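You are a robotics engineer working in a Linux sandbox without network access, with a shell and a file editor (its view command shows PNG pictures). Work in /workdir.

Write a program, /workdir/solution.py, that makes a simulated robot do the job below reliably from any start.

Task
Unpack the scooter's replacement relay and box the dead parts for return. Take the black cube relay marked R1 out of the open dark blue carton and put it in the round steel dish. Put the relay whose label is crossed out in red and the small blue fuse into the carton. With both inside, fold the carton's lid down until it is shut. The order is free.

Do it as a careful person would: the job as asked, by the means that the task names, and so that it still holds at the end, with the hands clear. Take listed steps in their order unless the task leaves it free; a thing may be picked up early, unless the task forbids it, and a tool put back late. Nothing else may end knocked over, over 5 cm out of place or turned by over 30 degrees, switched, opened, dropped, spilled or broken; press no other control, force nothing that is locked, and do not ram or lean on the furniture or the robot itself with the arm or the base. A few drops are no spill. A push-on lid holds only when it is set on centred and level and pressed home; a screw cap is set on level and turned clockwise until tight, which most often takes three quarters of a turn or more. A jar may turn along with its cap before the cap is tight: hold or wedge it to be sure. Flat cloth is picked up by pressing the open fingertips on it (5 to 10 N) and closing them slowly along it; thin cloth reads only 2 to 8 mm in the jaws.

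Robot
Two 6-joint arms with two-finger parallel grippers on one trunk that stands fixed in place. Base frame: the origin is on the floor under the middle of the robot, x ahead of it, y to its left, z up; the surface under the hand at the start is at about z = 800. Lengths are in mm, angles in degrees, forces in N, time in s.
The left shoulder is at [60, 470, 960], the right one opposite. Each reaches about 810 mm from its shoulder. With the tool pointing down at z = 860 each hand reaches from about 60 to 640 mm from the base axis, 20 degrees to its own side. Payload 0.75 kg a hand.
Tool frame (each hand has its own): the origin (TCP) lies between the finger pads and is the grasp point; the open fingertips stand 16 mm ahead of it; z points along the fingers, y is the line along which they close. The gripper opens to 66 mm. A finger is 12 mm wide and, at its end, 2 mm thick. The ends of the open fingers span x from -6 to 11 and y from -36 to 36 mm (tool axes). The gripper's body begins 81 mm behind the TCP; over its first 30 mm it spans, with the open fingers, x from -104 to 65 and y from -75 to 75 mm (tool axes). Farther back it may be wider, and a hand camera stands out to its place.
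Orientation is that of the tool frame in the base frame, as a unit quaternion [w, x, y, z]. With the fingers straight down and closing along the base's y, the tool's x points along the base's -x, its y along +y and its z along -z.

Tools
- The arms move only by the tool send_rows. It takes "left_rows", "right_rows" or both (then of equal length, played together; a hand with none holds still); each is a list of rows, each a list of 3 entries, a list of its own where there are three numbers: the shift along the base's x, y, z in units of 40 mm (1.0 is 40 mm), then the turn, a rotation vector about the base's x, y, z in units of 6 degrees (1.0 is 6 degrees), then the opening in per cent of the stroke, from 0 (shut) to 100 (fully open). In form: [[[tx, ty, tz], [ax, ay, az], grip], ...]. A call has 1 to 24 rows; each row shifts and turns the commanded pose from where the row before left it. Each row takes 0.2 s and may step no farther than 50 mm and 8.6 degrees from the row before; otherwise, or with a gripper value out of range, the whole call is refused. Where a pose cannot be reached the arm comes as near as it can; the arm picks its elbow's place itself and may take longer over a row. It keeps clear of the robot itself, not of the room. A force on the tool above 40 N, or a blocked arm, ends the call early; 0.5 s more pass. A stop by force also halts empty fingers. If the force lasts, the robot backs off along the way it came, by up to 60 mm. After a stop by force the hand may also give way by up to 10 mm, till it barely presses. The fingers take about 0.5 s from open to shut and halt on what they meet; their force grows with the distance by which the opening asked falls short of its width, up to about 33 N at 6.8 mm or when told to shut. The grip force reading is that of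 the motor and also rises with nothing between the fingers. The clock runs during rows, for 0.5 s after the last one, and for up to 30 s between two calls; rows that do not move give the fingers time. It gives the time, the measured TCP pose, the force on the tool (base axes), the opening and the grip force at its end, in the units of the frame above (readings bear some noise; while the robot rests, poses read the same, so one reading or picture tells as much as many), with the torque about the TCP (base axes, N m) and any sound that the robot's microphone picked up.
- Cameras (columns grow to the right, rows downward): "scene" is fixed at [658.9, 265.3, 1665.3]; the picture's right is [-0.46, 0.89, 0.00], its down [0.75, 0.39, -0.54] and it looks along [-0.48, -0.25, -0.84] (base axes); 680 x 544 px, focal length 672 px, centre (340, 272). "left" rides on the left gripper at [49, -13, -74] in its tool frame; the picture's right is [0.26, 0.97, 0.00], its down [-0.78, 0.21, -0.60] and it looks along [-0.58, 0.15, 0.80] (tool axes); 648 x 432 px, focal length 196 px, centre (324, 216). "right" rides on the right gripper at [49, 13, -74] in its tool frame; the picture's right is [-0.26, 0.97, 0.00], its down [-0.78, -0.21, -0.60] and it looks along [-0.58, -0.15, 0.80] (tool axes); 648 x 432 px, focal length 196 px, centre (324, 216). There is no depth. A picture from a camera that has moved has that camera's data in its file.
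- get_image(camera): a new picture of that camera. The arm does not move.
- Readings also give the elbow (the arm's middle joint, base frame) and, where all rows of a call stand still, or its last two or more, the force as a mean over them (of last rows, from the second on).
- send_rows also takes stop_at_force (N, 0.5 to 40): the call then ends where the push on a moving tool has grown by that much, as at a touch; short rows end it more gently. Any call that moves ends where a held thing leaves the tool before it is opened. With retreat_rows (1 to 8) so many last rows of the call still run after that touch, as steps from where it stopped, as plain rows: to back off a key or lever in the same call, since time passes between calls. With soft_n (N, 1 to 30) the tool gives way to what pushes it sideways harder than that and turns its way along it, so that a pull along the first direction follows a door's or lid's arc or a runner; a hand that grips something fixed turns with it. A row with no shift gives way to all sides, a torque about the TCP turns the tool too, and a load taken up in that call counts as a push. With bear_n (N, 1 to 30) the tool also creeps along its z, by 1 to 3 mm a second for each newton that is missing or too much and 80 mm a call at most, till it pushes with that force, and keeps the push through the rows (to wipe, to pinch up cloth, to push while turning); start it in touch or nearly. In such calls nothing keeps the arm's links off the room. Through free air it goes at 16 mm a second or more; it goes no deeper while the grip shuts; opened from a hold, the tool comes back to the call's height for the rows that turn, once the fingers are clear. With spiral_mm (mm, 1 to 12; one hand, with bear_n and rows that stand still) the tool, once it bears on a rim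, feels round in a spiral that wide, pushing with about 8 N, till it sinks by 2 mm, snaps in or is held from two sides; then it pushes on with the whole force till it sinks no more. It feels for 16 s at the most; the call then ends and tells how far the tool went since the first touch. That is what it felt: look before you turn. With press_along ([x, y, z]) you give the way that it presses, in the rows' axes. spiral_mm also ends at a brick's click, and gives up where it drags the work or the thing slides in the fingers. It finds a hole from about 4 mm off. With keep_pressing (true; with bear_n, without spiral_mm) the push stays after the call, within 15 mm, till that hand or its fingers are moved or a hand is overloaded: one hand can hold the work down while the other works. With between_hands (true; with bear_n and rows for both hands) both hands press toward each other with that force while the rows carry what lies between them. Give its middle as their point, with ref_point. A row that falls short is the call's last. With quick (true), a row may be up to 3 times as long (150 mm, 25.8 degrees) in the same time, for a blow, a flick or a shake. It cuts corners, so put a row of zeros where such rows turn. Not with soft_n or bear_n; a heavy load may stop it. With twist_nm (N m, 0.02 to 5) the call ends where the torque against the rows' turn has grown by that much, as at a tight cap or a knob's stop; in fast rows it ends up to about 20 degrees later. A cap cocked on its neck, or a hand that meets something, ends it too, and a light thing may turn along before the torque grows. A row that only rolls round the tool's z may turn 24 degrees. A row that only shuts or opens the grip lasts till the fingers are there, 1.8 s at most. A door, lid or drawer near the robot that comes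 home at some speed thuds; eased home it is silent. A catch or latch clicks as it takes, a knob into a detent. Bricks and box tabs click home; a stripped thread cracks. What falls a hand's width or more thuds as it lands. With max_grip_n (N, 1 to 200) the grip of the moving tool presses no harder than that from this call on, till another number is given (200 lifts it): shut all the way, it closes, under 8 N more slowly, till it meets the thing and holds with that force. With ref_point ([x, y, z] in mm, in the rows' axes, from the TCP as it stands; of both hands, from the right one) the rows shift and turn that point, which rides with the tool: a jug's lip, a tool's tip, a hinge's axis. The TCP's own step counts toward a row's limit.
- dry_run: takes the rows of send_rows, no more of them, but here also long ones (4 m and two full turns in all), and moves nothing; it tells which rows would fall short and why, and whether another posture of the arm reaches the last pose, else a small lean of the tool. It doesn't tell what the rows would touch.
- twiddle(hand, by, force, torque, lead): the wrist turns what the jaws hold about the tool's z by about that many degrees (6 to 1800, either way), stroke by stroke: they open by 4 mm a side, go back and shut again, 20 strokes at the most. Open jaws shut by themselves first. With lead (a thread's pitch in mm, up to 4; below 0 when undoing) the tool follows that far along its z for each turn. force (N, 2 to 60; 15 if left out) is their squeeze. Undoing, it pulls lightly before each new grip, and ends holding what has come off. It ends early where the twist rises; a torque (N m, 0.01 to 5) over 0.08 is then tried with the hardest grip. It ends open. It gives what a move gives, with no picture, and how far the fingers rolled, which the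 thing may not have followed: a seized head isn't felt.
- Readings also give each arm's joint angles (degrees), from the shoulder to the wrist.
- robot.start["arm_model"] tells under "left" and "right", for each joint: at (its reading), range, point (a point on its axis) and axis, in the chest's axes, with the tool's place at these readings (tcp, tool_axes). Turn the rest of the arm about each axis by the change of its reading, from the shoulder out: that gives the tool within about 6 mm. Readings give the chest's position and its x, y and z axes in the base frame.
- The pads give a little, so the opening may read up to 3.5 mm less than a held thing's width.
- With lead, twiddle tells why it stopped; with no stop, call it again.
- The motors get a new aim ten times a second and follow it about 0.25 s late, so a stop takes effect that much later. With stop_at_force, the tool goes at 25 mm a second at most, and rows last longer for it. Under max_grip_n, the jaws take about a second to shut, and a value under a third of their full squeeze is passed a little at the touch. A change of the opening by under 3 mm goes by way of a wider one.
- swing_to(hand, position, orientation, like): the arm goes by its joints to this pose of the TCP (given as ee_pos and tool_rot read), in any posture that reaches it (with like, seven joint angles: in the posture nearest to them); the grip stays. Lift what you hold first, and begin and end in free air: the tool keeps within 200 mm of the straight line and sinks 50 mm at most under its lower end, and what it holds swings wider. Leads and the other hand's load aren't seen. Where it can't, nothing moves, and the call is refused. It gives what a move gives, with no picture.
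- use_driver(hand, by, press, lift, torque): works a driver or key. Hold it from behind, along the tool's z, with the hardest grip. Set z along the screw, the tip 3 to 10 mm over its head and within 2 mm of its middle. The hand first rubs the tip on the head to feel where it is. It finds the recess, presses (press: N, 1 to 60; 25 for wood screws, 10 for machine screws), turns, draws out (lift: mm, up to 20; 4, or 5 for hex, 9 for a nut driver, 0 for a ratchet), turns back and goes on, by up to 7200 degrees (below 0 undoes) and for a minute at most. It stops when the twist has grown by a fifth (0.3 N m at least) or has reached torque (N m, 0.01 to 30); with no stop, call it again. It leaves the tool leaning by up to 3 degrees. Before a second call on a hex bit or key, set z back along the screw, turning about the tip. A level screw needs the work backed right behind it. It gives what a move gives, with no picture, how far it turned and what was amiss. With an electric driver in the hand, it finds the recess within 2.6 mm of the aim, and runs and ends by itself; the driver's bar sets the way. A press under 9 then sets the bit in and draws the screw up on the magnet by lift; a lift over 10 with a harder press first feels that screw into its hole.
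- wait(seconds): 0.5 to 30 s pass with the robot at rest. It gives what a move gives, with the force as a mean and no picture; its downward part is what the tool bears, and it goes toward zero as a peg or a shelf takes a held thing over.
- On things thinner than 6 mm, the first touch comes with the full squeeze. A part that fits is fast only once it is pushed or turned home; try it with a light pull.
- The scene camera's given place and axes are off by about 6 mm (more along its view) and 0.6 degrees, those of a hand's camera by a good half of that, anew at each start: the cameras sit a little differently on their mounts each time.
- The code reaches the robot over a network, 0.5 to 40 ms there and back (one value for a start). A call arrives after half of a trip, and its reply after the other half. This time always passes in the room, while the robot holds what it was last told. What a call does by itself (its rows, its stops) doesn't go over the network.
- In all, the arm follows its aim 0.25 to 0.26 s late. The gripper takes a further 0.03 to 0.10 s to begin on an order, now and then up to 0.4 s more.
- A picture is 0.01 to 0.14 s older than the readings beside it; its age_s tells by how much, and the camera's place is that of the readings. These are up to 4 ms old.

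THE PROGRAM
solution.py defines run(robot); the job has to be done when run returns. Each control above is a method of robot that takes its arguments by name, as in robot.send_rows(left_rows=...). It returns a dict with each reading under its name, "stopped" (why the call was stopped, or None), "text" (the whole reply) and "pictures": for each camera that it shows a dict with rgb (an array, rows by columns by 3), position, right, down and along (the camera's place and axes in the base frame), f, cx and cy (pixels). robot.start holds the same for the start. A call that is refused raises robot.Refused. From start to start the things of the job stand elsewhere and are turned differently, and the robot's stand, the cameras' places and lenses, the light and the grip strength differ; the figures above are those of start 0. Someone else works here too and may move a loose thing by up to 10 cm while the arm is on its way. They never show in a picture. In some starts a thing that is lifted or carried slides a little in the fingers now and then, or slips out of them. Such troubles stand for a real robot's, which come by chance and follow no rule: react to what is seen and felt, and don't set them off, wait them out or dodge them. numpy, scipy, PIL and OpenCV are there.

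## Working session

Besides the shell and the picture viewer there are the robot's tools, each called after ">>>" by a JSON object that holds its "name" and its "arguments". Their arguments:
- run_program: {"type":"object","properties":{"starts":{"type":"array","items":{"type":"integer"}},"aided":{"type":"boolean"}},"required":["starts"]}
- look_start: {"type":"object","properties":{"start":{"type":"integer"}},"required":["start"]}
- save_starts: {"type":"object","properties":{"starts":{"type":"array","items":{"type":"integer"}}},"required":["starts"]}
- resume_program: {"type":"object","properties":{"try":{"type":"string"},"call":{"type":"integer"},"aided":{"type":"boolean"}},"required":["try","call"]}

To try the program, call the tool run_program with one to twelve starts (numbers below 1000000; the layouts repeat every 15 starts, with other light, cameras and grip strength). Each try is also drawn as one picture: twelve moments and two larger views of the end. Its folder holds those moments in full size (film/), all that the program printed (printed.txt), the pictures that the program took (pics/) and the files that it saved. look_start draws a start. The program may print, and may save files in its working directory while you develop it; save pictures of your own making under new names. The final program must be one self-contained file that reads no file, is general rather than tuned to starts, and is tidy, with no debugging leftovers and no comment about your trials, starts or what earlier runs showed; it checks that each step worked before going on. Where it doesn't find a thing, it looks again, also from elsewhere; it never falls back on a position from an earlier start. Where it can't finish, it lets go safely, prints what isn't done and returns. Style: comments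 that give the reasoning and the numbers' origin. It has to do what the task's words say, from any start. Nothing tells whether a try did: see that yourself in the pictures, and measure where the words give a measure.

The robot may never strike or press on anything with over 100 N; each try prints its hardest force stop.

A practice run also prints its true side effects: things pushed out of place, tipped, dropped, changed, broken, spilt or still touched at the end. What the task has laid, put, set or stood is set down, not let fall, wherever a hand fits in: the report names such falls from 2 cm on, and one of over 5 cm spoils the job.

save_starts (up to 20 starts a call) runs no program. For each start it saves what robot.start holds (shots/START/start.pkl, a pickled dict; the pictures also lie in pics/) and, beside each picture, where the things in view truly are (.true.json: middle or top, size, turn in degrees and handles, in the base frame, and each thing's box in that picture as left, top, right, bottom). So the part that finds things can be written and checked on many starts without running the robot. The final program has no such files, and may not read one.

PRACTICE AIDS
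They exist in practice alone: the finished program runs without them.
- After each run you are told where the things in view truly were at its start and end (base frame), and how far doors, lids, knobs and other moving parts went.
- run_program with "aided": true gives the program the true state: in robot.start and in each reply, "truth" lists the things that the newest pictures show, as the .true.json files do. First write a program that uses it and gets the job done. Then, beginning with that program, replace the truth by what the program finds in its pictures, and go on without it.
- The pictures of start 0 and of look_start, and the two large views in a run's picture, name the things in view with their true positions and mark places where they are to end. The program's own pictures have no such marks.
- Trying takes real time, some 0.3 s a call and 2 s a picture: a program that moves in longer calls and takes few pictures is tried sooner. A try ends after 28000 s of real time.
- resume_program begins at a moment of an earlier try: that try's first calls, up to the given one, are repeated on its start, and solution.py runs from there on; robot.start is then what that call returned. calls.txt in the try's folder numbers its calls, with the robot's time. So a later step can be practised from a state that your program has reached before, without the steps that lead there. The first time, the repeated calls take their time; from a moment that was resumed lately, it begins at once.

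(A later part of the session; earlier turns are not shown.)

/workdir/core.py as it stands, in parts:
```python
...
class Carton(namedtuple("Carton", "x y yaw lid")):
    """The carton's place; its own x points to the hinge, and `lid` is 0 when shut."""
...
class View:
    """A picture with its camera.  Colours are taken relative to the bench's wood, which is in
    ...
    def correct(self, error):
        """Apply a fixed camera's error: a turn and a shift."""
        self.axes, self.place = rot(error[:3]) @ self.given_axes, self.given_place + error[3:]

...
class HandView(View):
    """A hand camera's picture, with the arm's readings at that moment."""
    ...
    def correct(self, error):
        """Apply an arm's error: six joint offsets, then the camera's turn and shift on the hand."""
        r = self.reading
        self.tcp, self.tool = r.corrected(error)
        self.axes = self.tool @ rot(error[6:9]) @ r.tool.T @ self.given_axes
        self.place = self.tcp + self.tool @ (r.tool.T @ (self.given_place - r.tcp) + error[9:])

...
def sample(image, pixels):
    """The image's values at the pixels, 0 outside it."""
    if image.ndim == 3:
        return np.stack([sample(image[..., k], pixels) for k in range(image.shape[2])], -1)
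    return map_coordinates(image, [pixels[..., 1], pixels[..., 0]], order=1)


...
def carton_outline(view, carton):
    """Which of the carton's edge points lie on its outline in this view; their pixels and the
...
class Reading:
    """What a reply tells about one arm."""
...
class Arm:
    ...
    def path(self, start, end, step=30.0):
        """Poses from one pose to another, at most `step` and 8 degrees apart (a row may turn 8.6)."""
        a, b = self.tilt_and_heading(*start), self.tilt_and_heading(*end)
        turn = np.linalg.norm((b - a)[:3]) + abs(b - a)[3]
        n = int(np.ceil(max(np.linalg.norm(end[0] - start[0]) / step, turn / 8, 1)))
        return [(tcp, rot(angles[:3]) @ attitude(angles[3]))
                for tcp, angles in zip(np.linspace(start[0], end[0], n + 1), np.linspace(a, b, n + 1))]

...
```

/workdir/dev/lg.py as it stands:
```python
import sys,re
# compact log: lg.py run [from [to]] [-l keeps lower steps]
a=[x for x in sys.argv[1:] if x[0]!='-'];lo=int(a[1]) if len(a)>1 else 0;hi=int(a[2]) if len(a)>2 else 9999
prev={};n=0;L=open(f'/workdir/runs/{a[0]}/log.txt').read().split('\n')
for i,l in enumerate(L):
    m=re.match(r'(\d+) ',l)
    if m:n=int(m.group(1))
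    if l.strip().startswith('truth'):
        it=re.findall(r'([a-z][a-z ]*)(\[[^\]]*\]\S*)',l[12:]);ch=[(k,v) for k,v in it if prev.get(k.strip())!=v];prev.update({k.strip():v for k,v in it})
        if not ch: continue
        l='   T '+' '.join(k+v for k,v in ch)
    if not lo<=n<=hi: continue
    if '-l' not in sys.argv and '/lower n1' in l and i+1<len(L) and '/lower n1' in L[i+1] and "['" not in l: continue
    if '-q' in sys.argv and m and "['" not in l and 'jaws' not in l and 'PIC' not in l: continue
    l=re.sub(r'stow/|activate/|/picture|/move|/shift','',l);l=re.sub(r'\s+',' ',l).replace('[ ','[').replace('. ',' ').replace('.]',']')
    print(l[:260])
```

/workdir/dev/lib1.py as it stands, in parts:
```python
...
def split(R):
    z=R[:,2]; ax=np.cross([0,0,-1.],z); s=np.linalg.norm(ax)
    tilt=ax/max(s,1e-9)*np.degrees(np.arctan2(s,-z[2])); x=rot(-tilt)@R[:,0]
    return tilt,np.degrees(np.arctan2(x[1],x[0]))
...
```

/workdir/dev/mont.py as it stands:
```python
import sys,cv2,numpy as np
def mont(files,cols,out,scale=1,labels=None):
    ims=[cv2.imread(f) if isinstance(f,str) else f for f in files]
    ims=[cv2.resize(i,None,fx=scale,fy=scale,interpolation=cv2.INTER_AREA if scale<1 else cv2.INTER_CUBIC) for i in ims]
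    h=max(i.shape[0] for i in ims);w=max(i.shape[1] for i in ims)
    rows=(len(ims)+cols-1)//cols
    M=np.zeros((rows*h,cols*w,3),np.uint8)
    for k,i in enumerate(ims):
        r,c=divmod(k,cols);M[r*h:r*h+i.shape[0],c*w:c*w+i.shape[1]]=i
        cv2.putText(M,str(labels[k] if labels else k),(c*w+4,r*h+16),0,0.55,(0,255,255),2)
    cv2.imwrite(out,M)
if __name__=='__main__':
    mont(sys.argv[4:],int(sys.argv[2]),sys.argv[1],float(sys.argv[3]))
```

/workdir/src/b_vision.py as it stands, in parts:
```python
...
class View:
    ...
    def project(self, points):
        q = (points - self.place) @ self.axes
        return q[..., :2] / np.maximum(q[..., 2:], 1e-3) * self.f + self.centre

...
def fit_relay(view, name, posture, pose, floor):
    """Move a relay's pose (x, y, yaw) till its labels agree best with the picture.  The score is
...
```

```bash
cd /workdir && python dev/lg.py 010_start0 0 40 -q | grep -v PIC; echo; python dev/lg.py 010_start0 140 200 | cut -c1-200| head -60; echo; python dev/lg.py 010_start8 100 112; python dev/lg.py 010_start16 100 150 | head -40
```

```text
 T relay[340 50 824]-90.0/0 steel d[387 262 812]-74.0/0 crossed[336 -81 820]23.0/0 blown f[297 -130 802]-90.0/87 control[340 50 836]-90.0/0 carton [422 50 949]95.0/
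 seen relay R[341.4 53.5 804 ]269 upright 0.82 crossed[338.9 -78.4 800 ]23 upright 0.76 blue fu[296.7 -126.9 800 ]180 flat 0.68 dish [387.5 268 800 ] carton [341 54.2 0.8 95 ] (47, 2)
 seen relay R[341.4 54.1 804 ]270 upright 0.90 blue fu[297.8 -126.7 800 ]171 flat 0.84 dish [384.5 268 800 ] carton [341 54.2 0.8 95 ] (67, 0)
 calib left [-0.2 -0 -0.4 -1.3 1.6 -5.1 -0 0.1 0.1 4 0.6 -1.6] [-0.2 0.1 0.1 -0.2 -1.4 1 ] [341 54.2 0.8 95 ]
 seen relay R[341 54.1 804 ]270 upright 0.90 blue fu[297.7 -126.9 800 ]176 flat 0.77 dish [384.5 268 800 ] carton [341 54.2 0.8 95 ] (44, 0)
 seen dish [384.5 268 800 ] carton [341 54.2 0.8 95 ] (0, 0)
Setback: the relay R1 is not where it was.
 seen relay R[341.4 53.5 804 ]270 upright 0.81 crossed[338.9 -78.4 800 ]23 upright 0.76 blue fu[296.7 -126.8 800 ]-179 flat 0.70 dish [387.5 268 800 ] carton [341 54.2 0.8 95 ] (47, 2)
 seen relay R[341 53.9 804 ]270 upright 0.90 blue fu[297.6 -127 800 ]174 flat 0.85 dish [384.5 265 800 ] carton [341 54.2 0.8 95 ] (43, 0)

142 t134 r put/lower n1 d[0 0 -2.5] p[314.1 24.8 821.8] h0 F[-0.5, 0.5, 10.8] w18.2 g33.4 r544 
143 t135 r put/lower n1 d[0 0 5.5] p[314.1 24.9 821.9] h0 F[-4.9, -9.1, 4.5] w18.2 g32.9 r544 
144 t136 r put/jaws n1 d[0 0 0] p[314.1 25.1 821.9] h0 F[5.4, 11.7, 6.7] w35.3 g0.2 r543 
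145 t138 r put/rise n6 d[0 0 123.1] p[312.2 21.7 917.3] h0 F[-0.8, -1.7, -9.1] w35.3 g0.0 r568 
146 t139 r put/rise n2 d[0 0 27.7] p[312.8 23.1 951.6] h-0 F[-2.0, -1.4, -5.9] w35.3 g0.0 r578 
147 PIC right put/look
 T blown f[332 23 806]-89.0/87 control[339 44 836]-90.0/0 carton [420 45 949]95.3/
148 PIC scene put/look/track_carton/scene
 seen crossed[326 -84.8 800 ]23 upright 0.81 blue fu[318.7 20.2 804 ]180 flat 0.99 dish [378.5 260.5 800 ] carton [328.2 42.1 0.1 95.5] (52, 0)
The blue fuse is in its place.
149 t148 r pick/travel n24 d[-23.3 -137.9 0 ] p[288.5 -110.9 959.9] h-168 F[11.5, 14.4, 0.1] w46.3 g0.1 r469 
150 t151 r pick/travel n11 d[-10.7 -63.2 0 ] p[273 -172.4 964 ] h113 F[12.8, 9.4, 0.8] w46.3 g0.0 r413 
151 t152 r pick/travel n2 d[5.8 -5.6 -12.4] p[276.8 -176.9 950.9] h113 F[10.9, 9.9, 0.4] w46.3 g0.2 r373 
152 t153 r pick/travel n4 d[51.7 86.3 -10.9] p[328.1 -95.2 942.6] h113 F[-11.0, -11.8, -2.5] w46.3 g0.1 r448 
153 PIC right pick/see/look
154 PIC scene pick/see/look/track_carton/scene
 seen crossed[325.6 -82.1 800 ]23 upright 0.88 blue fu[318.4 23.7 804 ]-178 flat 1.00 dish [378.5 260.5 800 ] carton [328.2 42.1 0.1 95.5] (21, 2)
155 t155 r pick n1 d[-0 7.3 -2.6] p[328.8 -86.4 940.6] h113 F[-10.1, -11.5, -3.1] w46.3 g0.1 r458 
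162 t161 r pick/lower n1 d[0.2 -0.3 -10.2] p[327.7 -87.9 865.1] h113 F[1.7, 3.1, 6.4] w46.3 g0.0 r436 
163 PIC right pick/see/look
164 PIC scene pick/see/look/track_carton/scene
Setback: the carton is not where it was.
165 t163 r recover/rise n4 d[0 0 79.9] p[327 -91.6 921.8] h112 F[-2.4, -0.4, -8.6] w46.3 g0.0 r455 
166 t164 r recover/rise n1 d[0 0 23.2] p[328 -91.6 944.2] h111 F[-1.4, 0.0, -9.5] w46.3 g0.1 r463 
167 t169 r find/survey/park/travel n23 d[-108 -218.4 125.8] p[231.2 -308.1 1095.4] h-90 F[9.2, 8.2, 4.2] w46.3 g0.1 r429 
168 t170 r find/survey/park/travel n2 d[-11.2 -1.9 -25.4] p[218.9 -312.7 1070.6] h-89 F[9.1, 6.5, 6.7] w46.3 g0.2 r383 
169 PIC scene find/survey/scene
 seen relay R[382.5 260.9 803 ]268 upright 0.87 blue fu[318.8 20.1 804 ]-180 flat 1.00 dish [380 263.5 800 ] carton [328.2 42.1 0.1 95.5] (50, 3)
170 t175 l find/survey/travel n13 d[74.1 -242.5 -99.6] p[299 67.6 981.3] h0 F[-7.9, 18.1, -6.1] w45.8 g0.0 r511 
171 PIC left find/survey/look
 seen blue fu[330.9 26 804 ]-179 flat 0.98 dish [384.5 265 800 ] carton [339.5 48.5 1.1 95.1] (71, 0)
172 t177 l find/survey/travel n7 d[6.6 190.3 -1.3] p[305 254 977.4] h-1 F[8.5, -10.0, 2.7] w45.8 g0.0 r374 
173 PIC left find/survey/look
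 seen relay R[391.4 264.9 803 ]268 upright 0.88 blue fu[331.3 23.4 804 ]178 flat 1.00 dish [386 266.5 800 ] carton [339.8 47.9 1.1 95.3] (60, 0)
174 t180 l find/survey/travel n7 d[140.3 26 2.6] p[438.7 282.3 983.4] h45 F[-13.8, 8.4, -5.1] w45.8 g0.1 r463 
175 PIC left find/survey/look
176 PIC scene find/survey/look/track_carton/scene
 seen relay R[389.6 263.9 803 ]269 upright 0.90 blue fu[330.3 23.1 804 ]173 flat 0.94 dish [387.5 268 800 ] carton [328.5 42.6 0.6 95.3] (14, 1)
177 t184 l find/survey/travel n7 d[-73.9 90.7 -3.4] p[367.5 371.3 976.3] h1 F[13.8, -6.1, 2.1] w45.8 g0.0 r369 
178 PIC left find/survey/look
179 PIC scene find/survey/look/track_carton/scene
Setback: the carton is not where it was.
180 t188 l find/survey/park/travel n13 d[-147.5 -61.3 93.7] p[223.9 310.5 1071 ] h90 F[1.4, 0.3, -9.6] w45.8 g0.0 r392 
181 PIC scene find/survey/scene
 seen relay R[382.5 261.1 803 ]268 upright 0.87 crossed[326.9 -84.5 800 ]23 upright 0.76 blue fu[318.8 20.1 804 ]-180 flat 1.00 dish [380 263.5 800 ] carton [328.5 42.6 0.6 95.3] (51, 3)
182 t196 r pick/travel n23 d[110.4 222.3 -130.6] p[319.4 -89.5 934.2] h115 F[-12.4, -12.1, -3.0] w46.3 g0.1 r477 
183 PIC right pick/see/look
184 PIC scene pick/see/look/track_carton/scene
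 seen crossed[325.5 -82.9 800 ]23 upright 0.87 blue fu[318.2 22.6 804 ]-179 flat 1.00 dish [380 263.5 800 ] carton [328.5 42.6 0.6 95.3] (32, 0)
185 t199 r pick n2 d[8.6 0.8 5.8] p[327.8 -84.7 926.4] h112 F[13.0, 14.3, -1.2] w46.3 g0.0 r461 
186 t200 r pick n1 d[0.2 -4 13.6] p[328 -87.9 939.5] h113 F[12.0, 12.4, 0.3] w46.3 g0.0 r457 
194 t206 r pick/lower n1 d[0.4 0.1 -9 ] p[327.7 -87.9 865.2] h113 F[4.0, 1.4, 6.1] w46.3 g0.1 r436 
195 PIC right pick/see/look
196 PIC scene pick/see/look/track_carton/scene
Setback: the carton is not where it was.
197 t208 r recover/rise n4 d[0 0 79.8] p[325.5 -93 922.9] h112 F[-0.3, -1.1, -9.3] w46.3 g0.1 r453 
198 t209 r recover/rise n1 d[0 0 22.1] p[326.9 -92.5 944 ] h112 F[-1.8, -0.8, -8.1] w46.3 g0.1 r462 
199 t214 r find/survey/park/travel n23 d[-106.9 -217.5 126 ] p[231.5 -307.3 1092.8] h-90 F[9.8, 7.8, 4.9] w46.3 g0.0 r427 
200 t215 r find/survey/park/travel n2 d[-11.5 -2.7 -22.8] p[218.8 -313.8 1071.2] h-89 F[8.0, 6.2, 7.0] w46.3 g0.0 r384 

100 t99 r pick/rise n1 d[0 0 18.7] p[343.5 -128 944.5] h1 F[-0.1, -0.4, -8.4] w18.4 g30.9 r478 
101 t104 r put/travel n24 d[0.9 -23.8 0 ] p[346.8 -150.1 952.3] h-175 F[11.8, 12.7, 1.1] w18.4 g31.2 r444 
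102 t108 r put/travel n13 d[0.5 -12.9 0 ] p[348.1 -164.6 953.9] h90 F[12.2, 10.7, 0.8] w18.4 g31.1 r424 
103 t110 r put/travel n7 d[34.9 189.3 -13.9] p[377.2 22.7 946.4] h90 F[-13.9, -20.2, -5.1] w18.4 g30.9 r568 
104 PIC right put/look
 T blown f[374 29 934]0.0/97
105 PIC scene put/look/track_carton/scene
 T blown f[374 29 935]0.0/97
Setback: the carton is not where it was.
106 t112 r put/travel n1 d[5.9 2 -6.4] p[381.9 27.1 938.8] h90 F[-16.4, -22.1, -5.6] w18.4 g30.2 r576 
107 PIC right put/look
 T blown f[379 32 927]0.0/96
108 PIC scene put/look/track_carton/scene
Setback: the carton is not where it was.
109 t113 r put/travel n1 d[1.2 -2.4 1.2] p[383.7 26.2 938.6] h90 F[-5.3, -5.8, -1.3] w18.4 g31.0 r576 
110 PIC right put/look
 T blown f[380 31 927]-1.0/96
111 PIC scene put/look/track_carton/scene
 T blown f[381 31 927]-1.0/96
Setback: the carton is not where it was.
112 t115 r put/travel n1 d[-0.7 -1.5 1.4] p[383.7 23.5 938.4] h90 F[-11.0, -14.5, -4.4] w18.4 g31.2 r576 
100 t98 r pick/rise n1 d[0 0 12.4] p[282.7 -176.1 944.7] h3 F[-0.5, 0.5, -7.9] w18.2 g32.9 r419 
101 t100 r put/travel n6 d[38.9 168.5 -4.7] p[323.1 -11 949.9] h16 F[-10.2, -17.9, -3.8] w18.2 g32.8 r556 
102 PIC right put/look
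 T blown f[337 -14 935]-75.0/87
103 PIC scene put/look/track_carton/scene
 seen dish [333.5 275.5 800 ] carton [335.3 5.5 0.4 94.6] (53, 0)
104 t101 r put n1 d[-1.5 3.4 -9.9] p[320.9 -5.9 939.1] h16 F[-10.5, -19.7, -3.6] w18.2 g33.3 r561 
123 t115 r put/lower n1 d[0 0 -2.5] p[323.7 -6.2 821.9] h15 F[5.6, 10.1, 13.3] w18.2 g32.5 r536 
124 t116 r put/lower n1 d[0 0 4.3] p[323.6 -6.1 821.9] h15 F[1.2, 1.9, 8.0] w18.2 g32.6 r536 
125 t117 r put/jaws n1 d[0 0 0] p[322.5 -4.7 821.9] h15 F[1.4, 2.2, 5.7] w35.0 g0.1 r536 
126 t119 r put/rise n6 d[0 0 123.1] p[319.1 -9.1 918.7] h16 F[-0.1, -0.6, -8.0] w35.2 g0.1 r560 
127 t120 r put/rise n2 d[0 0 26.3] p[319.3 -7.7 944.6] h16 F[-1.4, 1.0, -7.7] w35.2 g0.0 r569 
128 PIC right put/look
 T blown f[335 -17 806]-76.0/87 control[340 -8 836]-90.0/0 carton [422 -8 949]95.0/
129 PIC scene put/look/track_carton/scene
 seen blue fu[327.3 -13 804 ]-166 flat 0.99 dish [332 275.5 800 ] carton [334.9 -3 1.2 94.6] (47, 0)
The blue fuse is in its place.
130 t132 r pick/travel n9 d[-28 -249.7 -4.6] p[297.1 -252.6 958.6] h-41 F[9.1, 9.0, 0.3] w46.2 g0.1 r381 
131 t132 r pick/travel n1 d[-5.8 -4.8 -18.6] p[292.2 -258.8 941.4] h-41 F[7.7, 10.0, -0.3] w46.2 g0.0 r360 
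132 PIC right pick/see/look
133 PIC scene pick/see/look/track_carton/scene
 seen crossed[294.9 -256.7 800 ]141 upright 0.90 dish [332 275.5 800 ] carton [334.9 -3 1.2 94.6] (17, 0)
134 t138 r pick n1 d[-0.2 4.4 -1.4] p[291.1 -257.6 940.6] h-40 F[1.1, -1.3, -1.0] w46.2 g0.0 r359 
141 t143 r pick/lower n1 d[-0.4 0.3 -9.2] p[293.5 -254.4 866.1] h-39 F[1.2, 1.0, 5.6] w46.2 g0.1 r333 
142 PIC right pick/see/look
143 PIC scene pick/see/look/track_carton/scene
Setback: the carton is not where it was.
144 t145 r recover/rise n4 d[0 0 78.9] p[286.2 -259.2 930.5] h-39 F[0.7, 0.2, -8.5] w46.2 g0.1 r357 
145 t146 r recover/rise n1 d[0 0 14.5] p[287.3 -257.5 944.6] h-38 F[-0.4, -1.2, -8.0] w46.2 g0.0 r366 
146 t148 r find/survey/park/travel n8 d[-67.3 -52.5 125.4] p[221.2 -305.6 1075.4] h-88 F[0.0, 2.1, -7.9] w46.2 g0.0 r396 
147 PIC scene find/survey/scene
 seen relay R[334.5 281.6 803 ]271 upright 0.89 crossed[293 -257.9 800 ]140 upright 0.86 blue fu[327 -11 804]-162 flat 1.00 dish [333.5 280 800 ] carton [334.9 -3 1.2 94.6] (57, 4)
148 t161 r pick/travel n7 d[72.7 48.8 -135.4] p[297.1 -257.6 952.1] h-132 F[-0.2, 1.0, 5.0] w46.2 g0.0 r345 
149 t162 r pick/travel n1 d[-3.1 0.8 -12.1] p[296.5 -257.6 939.5] h-131 F[2.2, 1.1, 5.7] w46.2 g0.0 r334 
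150 PIC right pick/see/look
```

```bash
cd /workdir && cat > dev/snap.py <<'E'
import sys;sys.path.insert(0,'/workdir');sys.path.insert(0,'/workdir/dev')
from core import *
import pickle,glob
from mont import mont
np.set_printoptions(precision=1,suppress=True,linewidth=200)
def load(f):
    if not f.endswith('pkl'):
        r,n=f.split(':');f=glob.glob(f'/workdir/runs/{r}/snap_{int(n):03d}_*.pkl')[0]
    d=pickle.load(open(f,'rb'));cam=f[:-4].split('_')[-1];pic=d['pictures'][cam]
    if cam=='scene': v=View(pic);v.correct(d['scene_error'])
    else: v=HandView(pic,Reading(d,cam,d['arm_model'][cam]));v.correct(d['errors'][cam=='right'])
    v.bgr=np.ascontiguousarray(pic['rgb'][...,::-1]);v.d=d;v.cam=cam;v.file=f
    v.carton=Carton(*d['carton']) if d['carton'] else None
    return v
def draw(v,c=None):
    im=v.bgr.copy();c=c or v.carton
    if c:
        _,px,n=carton_outline(v,c);i,o=px-4*n,px+4*n
        ag=(sample(v.wood,i)>.5)|(sample(v.card,o)>.8);su=(sample(v.card,i)>.5)&(sample(v.light,o)>-.8)&~ag
        for p,a,s in zip(px,ag,su): cv2.circle(im,tuple(int(round(x)) for x in p),2,(0,0,255) if a else (0,255,0) if s else (255,255,255),-1)
    return im
if __name__=='__main__':
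    V=[load(a) for a in sys.argv[3:]]
    mont([draw(v) for v in V],int(sys.argv[1]),'/workdir/dev/m1.png',float(sys.argv[2]),sys.argv[3:])
E
python dev/snap.py 3 0.9 010_start0:163 010_start0:164 010_start0:178 010_start8:104 010_start8:105 010_start16:142 010_start0:21 010_start0:22 010_start18:104
```

```text
Traceback (most recent call last):
  File "/workdir/dev/snap.py", line 23, in <module>
    V=[load(a) for a in sys.argv[3:]]
       ~~~~^^^
  File "/workdir/dev/snap.py", line 8, in load
    r,n=f.split(':');f=glob.glob(f'/workdir/runs/{r}/snap_{int(n):03d}_*.pkl')[0]
                       ~~~~~~~~~~~~~~~~~~~~~~~~~~~~~~~~~~~~~~~~~~~~~~~~~~~~~~~^^^
IndexError: list index out of range
```

View /workdir/dev/m1.png

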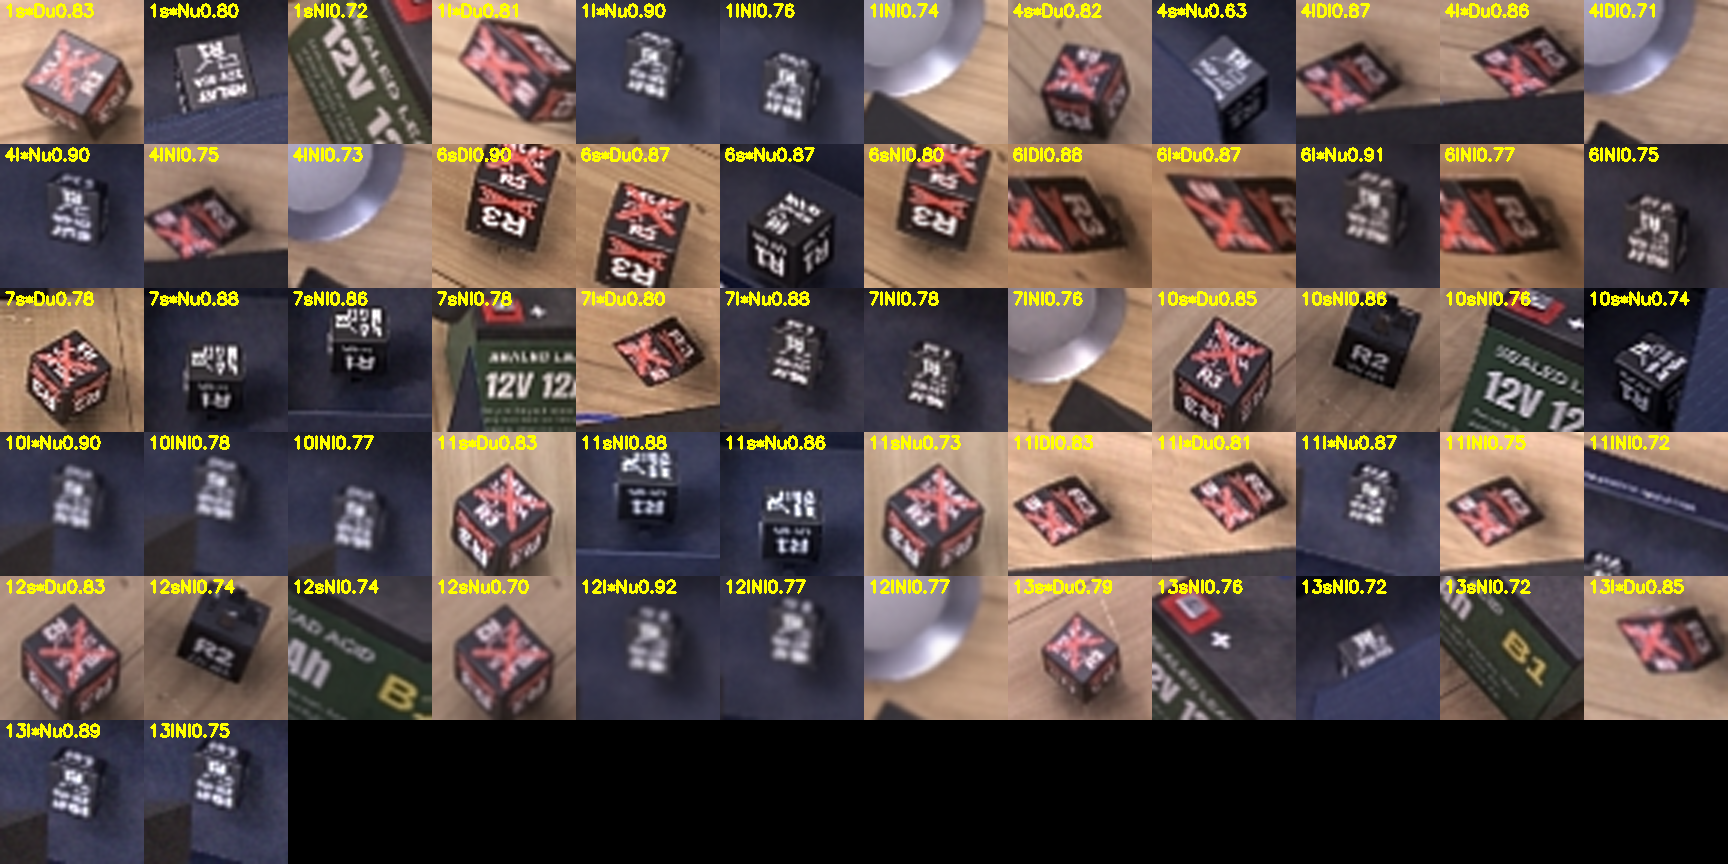

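```bash
cd /workdir && grep -B3 Setback runs/010_start18/log.txt | grep PIC;  grep -B4 -m1 Setback runs/010_start0/log.txt | grep PIC; grep -B6 -m1 Setback runs/010_start11/log.txt | grep PIC
```

```text
134 PIC scene stow/put/look/track_carton/scene
140 PIC scene stow/pick/see/look/track_carton/scene
23 PIC scene stow/pick/see/look/track_carton/scene
157 PIC right stow/pick/see/look/picture
158 PIC scene stow/pick/see/look/track_carton/scene
```

```bash
cd /workdir && python dev/snap.py 3 0.9 010_start0:163 010_start0:164 010_start0:178 010_start8:104 010_start8:105 010_start16:142 010_start0:22 010_start18:133 010_start11:157
```

```text
(no output)
```

View /workdir/dev/m1.png

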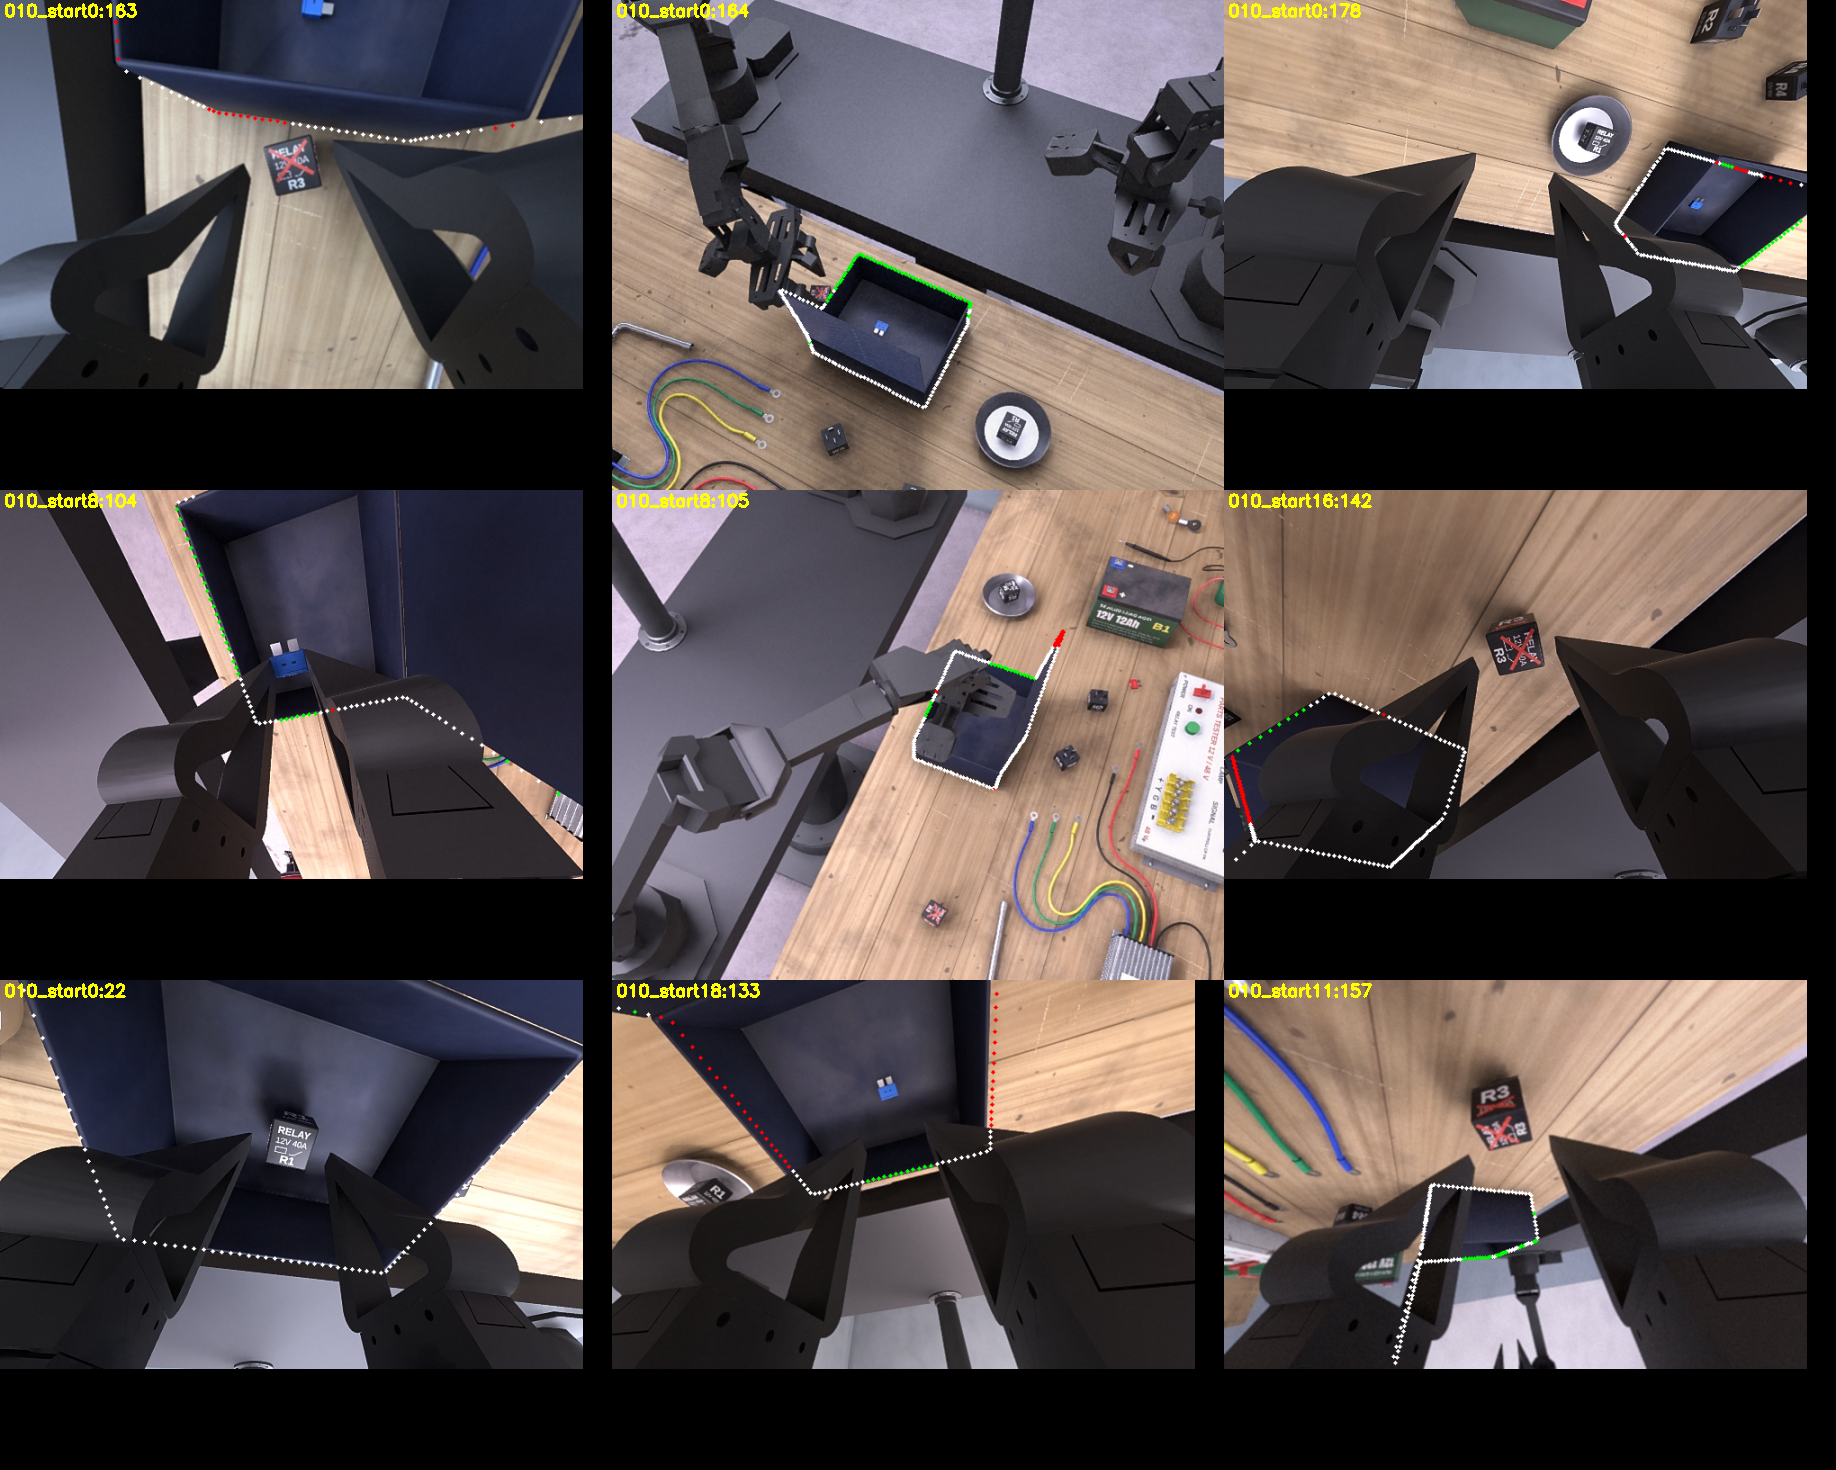

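```bash
cd /workdir && cat > dev/t1.py <<'E'
from snap import *
np.set_printoptions(precision=2)
for r in ('010_start0','010_start11'):
  for f in sorted(glob.glob(f'/workdir/runs/{r}/snap_*left.pkl'))[:9]:
    v=load(f);rgb=v.bgr[...,::-1].astype(float);log=np.log(cv2.GaussianBlur(rgb,(0,0),.6)+6);R,G,B=log.transpose(2,0,1)
    br=(R-B>.12)&(R-G>.02)&(R-G<.45)&(G-B>.04)&(G>np.log(70));un=br&(rgb[...,0]<245)
    dk=(B-R>.25)&(G<np.log(90))
    print(r,f[-16:],br.sum(),np.exp(np.median(log[br],0)).round(),np.median((R-B)[br]).round(2),'unclipped',un.sum(),np.median((R-B)[un]).round(2),'card',np.median((B-R)[dk]).round(2),np.exp(np.median(log[dk],0)).round(),'finger',np.exp(np.median(log[380:420,20:120].reshape(-1,3),0)).round())
for a,n in (('010_start0:22',NEW_RELAY),('010_start11:157',DEAD_RELAY)):
    v=load(a);T=[t for t in v.d['truth'] if t['name']==('relay' if n==NEW_RELAY else n)][0]
    off=np.array(v.carton[:2])-[340 if n==NEW_RELAY else 390,50]
    print(T,fit_relay(v,n,'upright',np.r_[T['centre'][:2]+off,T['yaw']],T['foot_top_z'][0]))
    u=v.project(np.r_[T['centre'][:2]+off,840]).round().astype(int);print(v.wood[u[1]-10:u[1]+10,u[0]-10:u[0]+10].mean())
    cv2.imwrite(f'/tmp/{n[0]}.png',cv2.resize(v.bgr[u[1]-70:u[1]+50,u[0]-60:u[0]+60],None,fx=4,fy=4,interpolation=cv2.INTER_CUBIC))
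mont(['/tmp/r.png','/tmp/c.png'],2,'/workdir/dev/m1.png')
E
cd dev; python t1.py
```

```text
010_start0 nap_003_left.pkl 68576 [194. 165. 141.] 0.32 unclipped 68415 0.32 card 0.4 [45. 48. 67.] finger [38. 36. 38.]
010_start0 nap_006_left.pkl 78108 [193. 165. 141.] 0.31 unclipped 78074 0.31 card 0.4 [42. 43. 59.] finger [39. 39. 43.]
010_start0 nap_008_left.pkl 38075 [212. 181. 158.] 0.3 unclipped 36546 0.3 card 0.49 [42. 46. 71.] finger [34. 33. 36.]
010_start0 nap_010_left.pkl 70997 [220. 188. 161.] 0.31 unclipped 68029 0.31 card 0.48 [41. 45. 68.] finger [30. 30. 33.]
010_start0 nap_012_left.pkl 64271 [225. 193. 165.] 0.31 unclipped 59890 0.31 card 0.45 [40. 43. 64.] finger [32. 33. 37.]
010_start0 nap_022_left.pkl 26773 [258. 228. 196.] 0.27 unclipped 8734 0.32 card 0.47 [33. 36. 55.] finger [31. 31. 35.]
010_start0 nap_030_left.pkl 62564 [213. 182. 156.] 0.31 unclipped 62421 0.31 card 0.43 [38. 41. 60.] finger [32. 32. 35.]
010_start0 nap_042_left.pkl 35380 [221. 192. 165.] 0.29 unclipped 35320 0.29 card 0.49 [28. 30. 47.] finger [24. 25. 28.]
010_start0 nap_059_left.pkl 114522 [194. 165. 140.] 0.33 unclipped 112020 0.33 card 0.36 [31. 31. 43.] finger [46. 44. 46.]
010_start11 nap_003_left.pkl 64637 [235. 192. 162.] 0.37 unclipped 43553 0.38 card 0.4 [54. 55. 80.] finger [48. 43. 46.]
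010_start11 nap_006_left.pkl 84784 [242. 198. 169.] 0.36 unclipped 56271 0.36 card 0.38 [57. 58. 84.] finger [43. 41. 45.]
010_start11 nap_008_left.pkl 33084 [221. 182. 157.] 0.35 unclipped 30680 0.35 card 0.45 [43. 45. 70.] finger [37. 34. 37.]
010_start11 nap_010_left.pkl 62849 [212. 173. 148.] 0.36 unclipped 60320 0.36 card 0.47 [40. 42. 65.] finger [30. 28. 32.]
010_start11 nap_012_left.pkl 57182 [208. 170. 145.] 0.36 unclipped 56866 0.36 card 0.44 [35. 36. 55.] finger [26. 24. 27.]
010_start11 nap_021_left.pkl 32028 [231. 191. 164.] 0.34 unclipped 30528 0.34 card 0.46 [30. 31. 48.] finger [25. 23. 26.]
010_start11 nap_037_left.pkl 97995 [223. 182. 154.] 0.37 unclipped 92844 0.37 card 0.36 [34. 33. 46.] finger [47. 43. 46.]
010_start11 nap_062_left.pkl 96803 [226. 184. 156.] 0.37 unclipped 90804 0.37 card 0.35 [34. 33. 46.] finger [34. 32. 34.]
010_start11 nap_257_left.pkl 65264 [192. 157. 132.] 0.38 unclipped 64944 0.38 card 0.7 [ 61.  75. 123.] finger [147. 153. 175.]
{'name': 'relay', 'centre': [340.0, 50.0, 824.0], 'size': [29.0, 31.0, 40.0], 'yaw': -90.0, 'tilt': 0, 'foot_top_z': [804.0, 843.0]} Thing(name='relay R1', foot=array([340.65,  53.98, 804.  ]), yaw=np.float64(-89.4), posture='upright', score=np.float64(0.7581076440275035))
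0.0
{'name': 'crossed-out relay', 'centre': [430.0, -209.0, 820.0], 'size': [29.0, 31.0, 40.0], 'yaw': -51.0, 'tilt': 0, 'foot_top_z': [800.0, 839.0]} Thing(name='crossed-out relay', foot=array([ 431.99, -212.13,  800.  ]), yaw=np.float64(-51.0), posture='upright', score=np.float64(0.8734488687156158))
0.07812228
```

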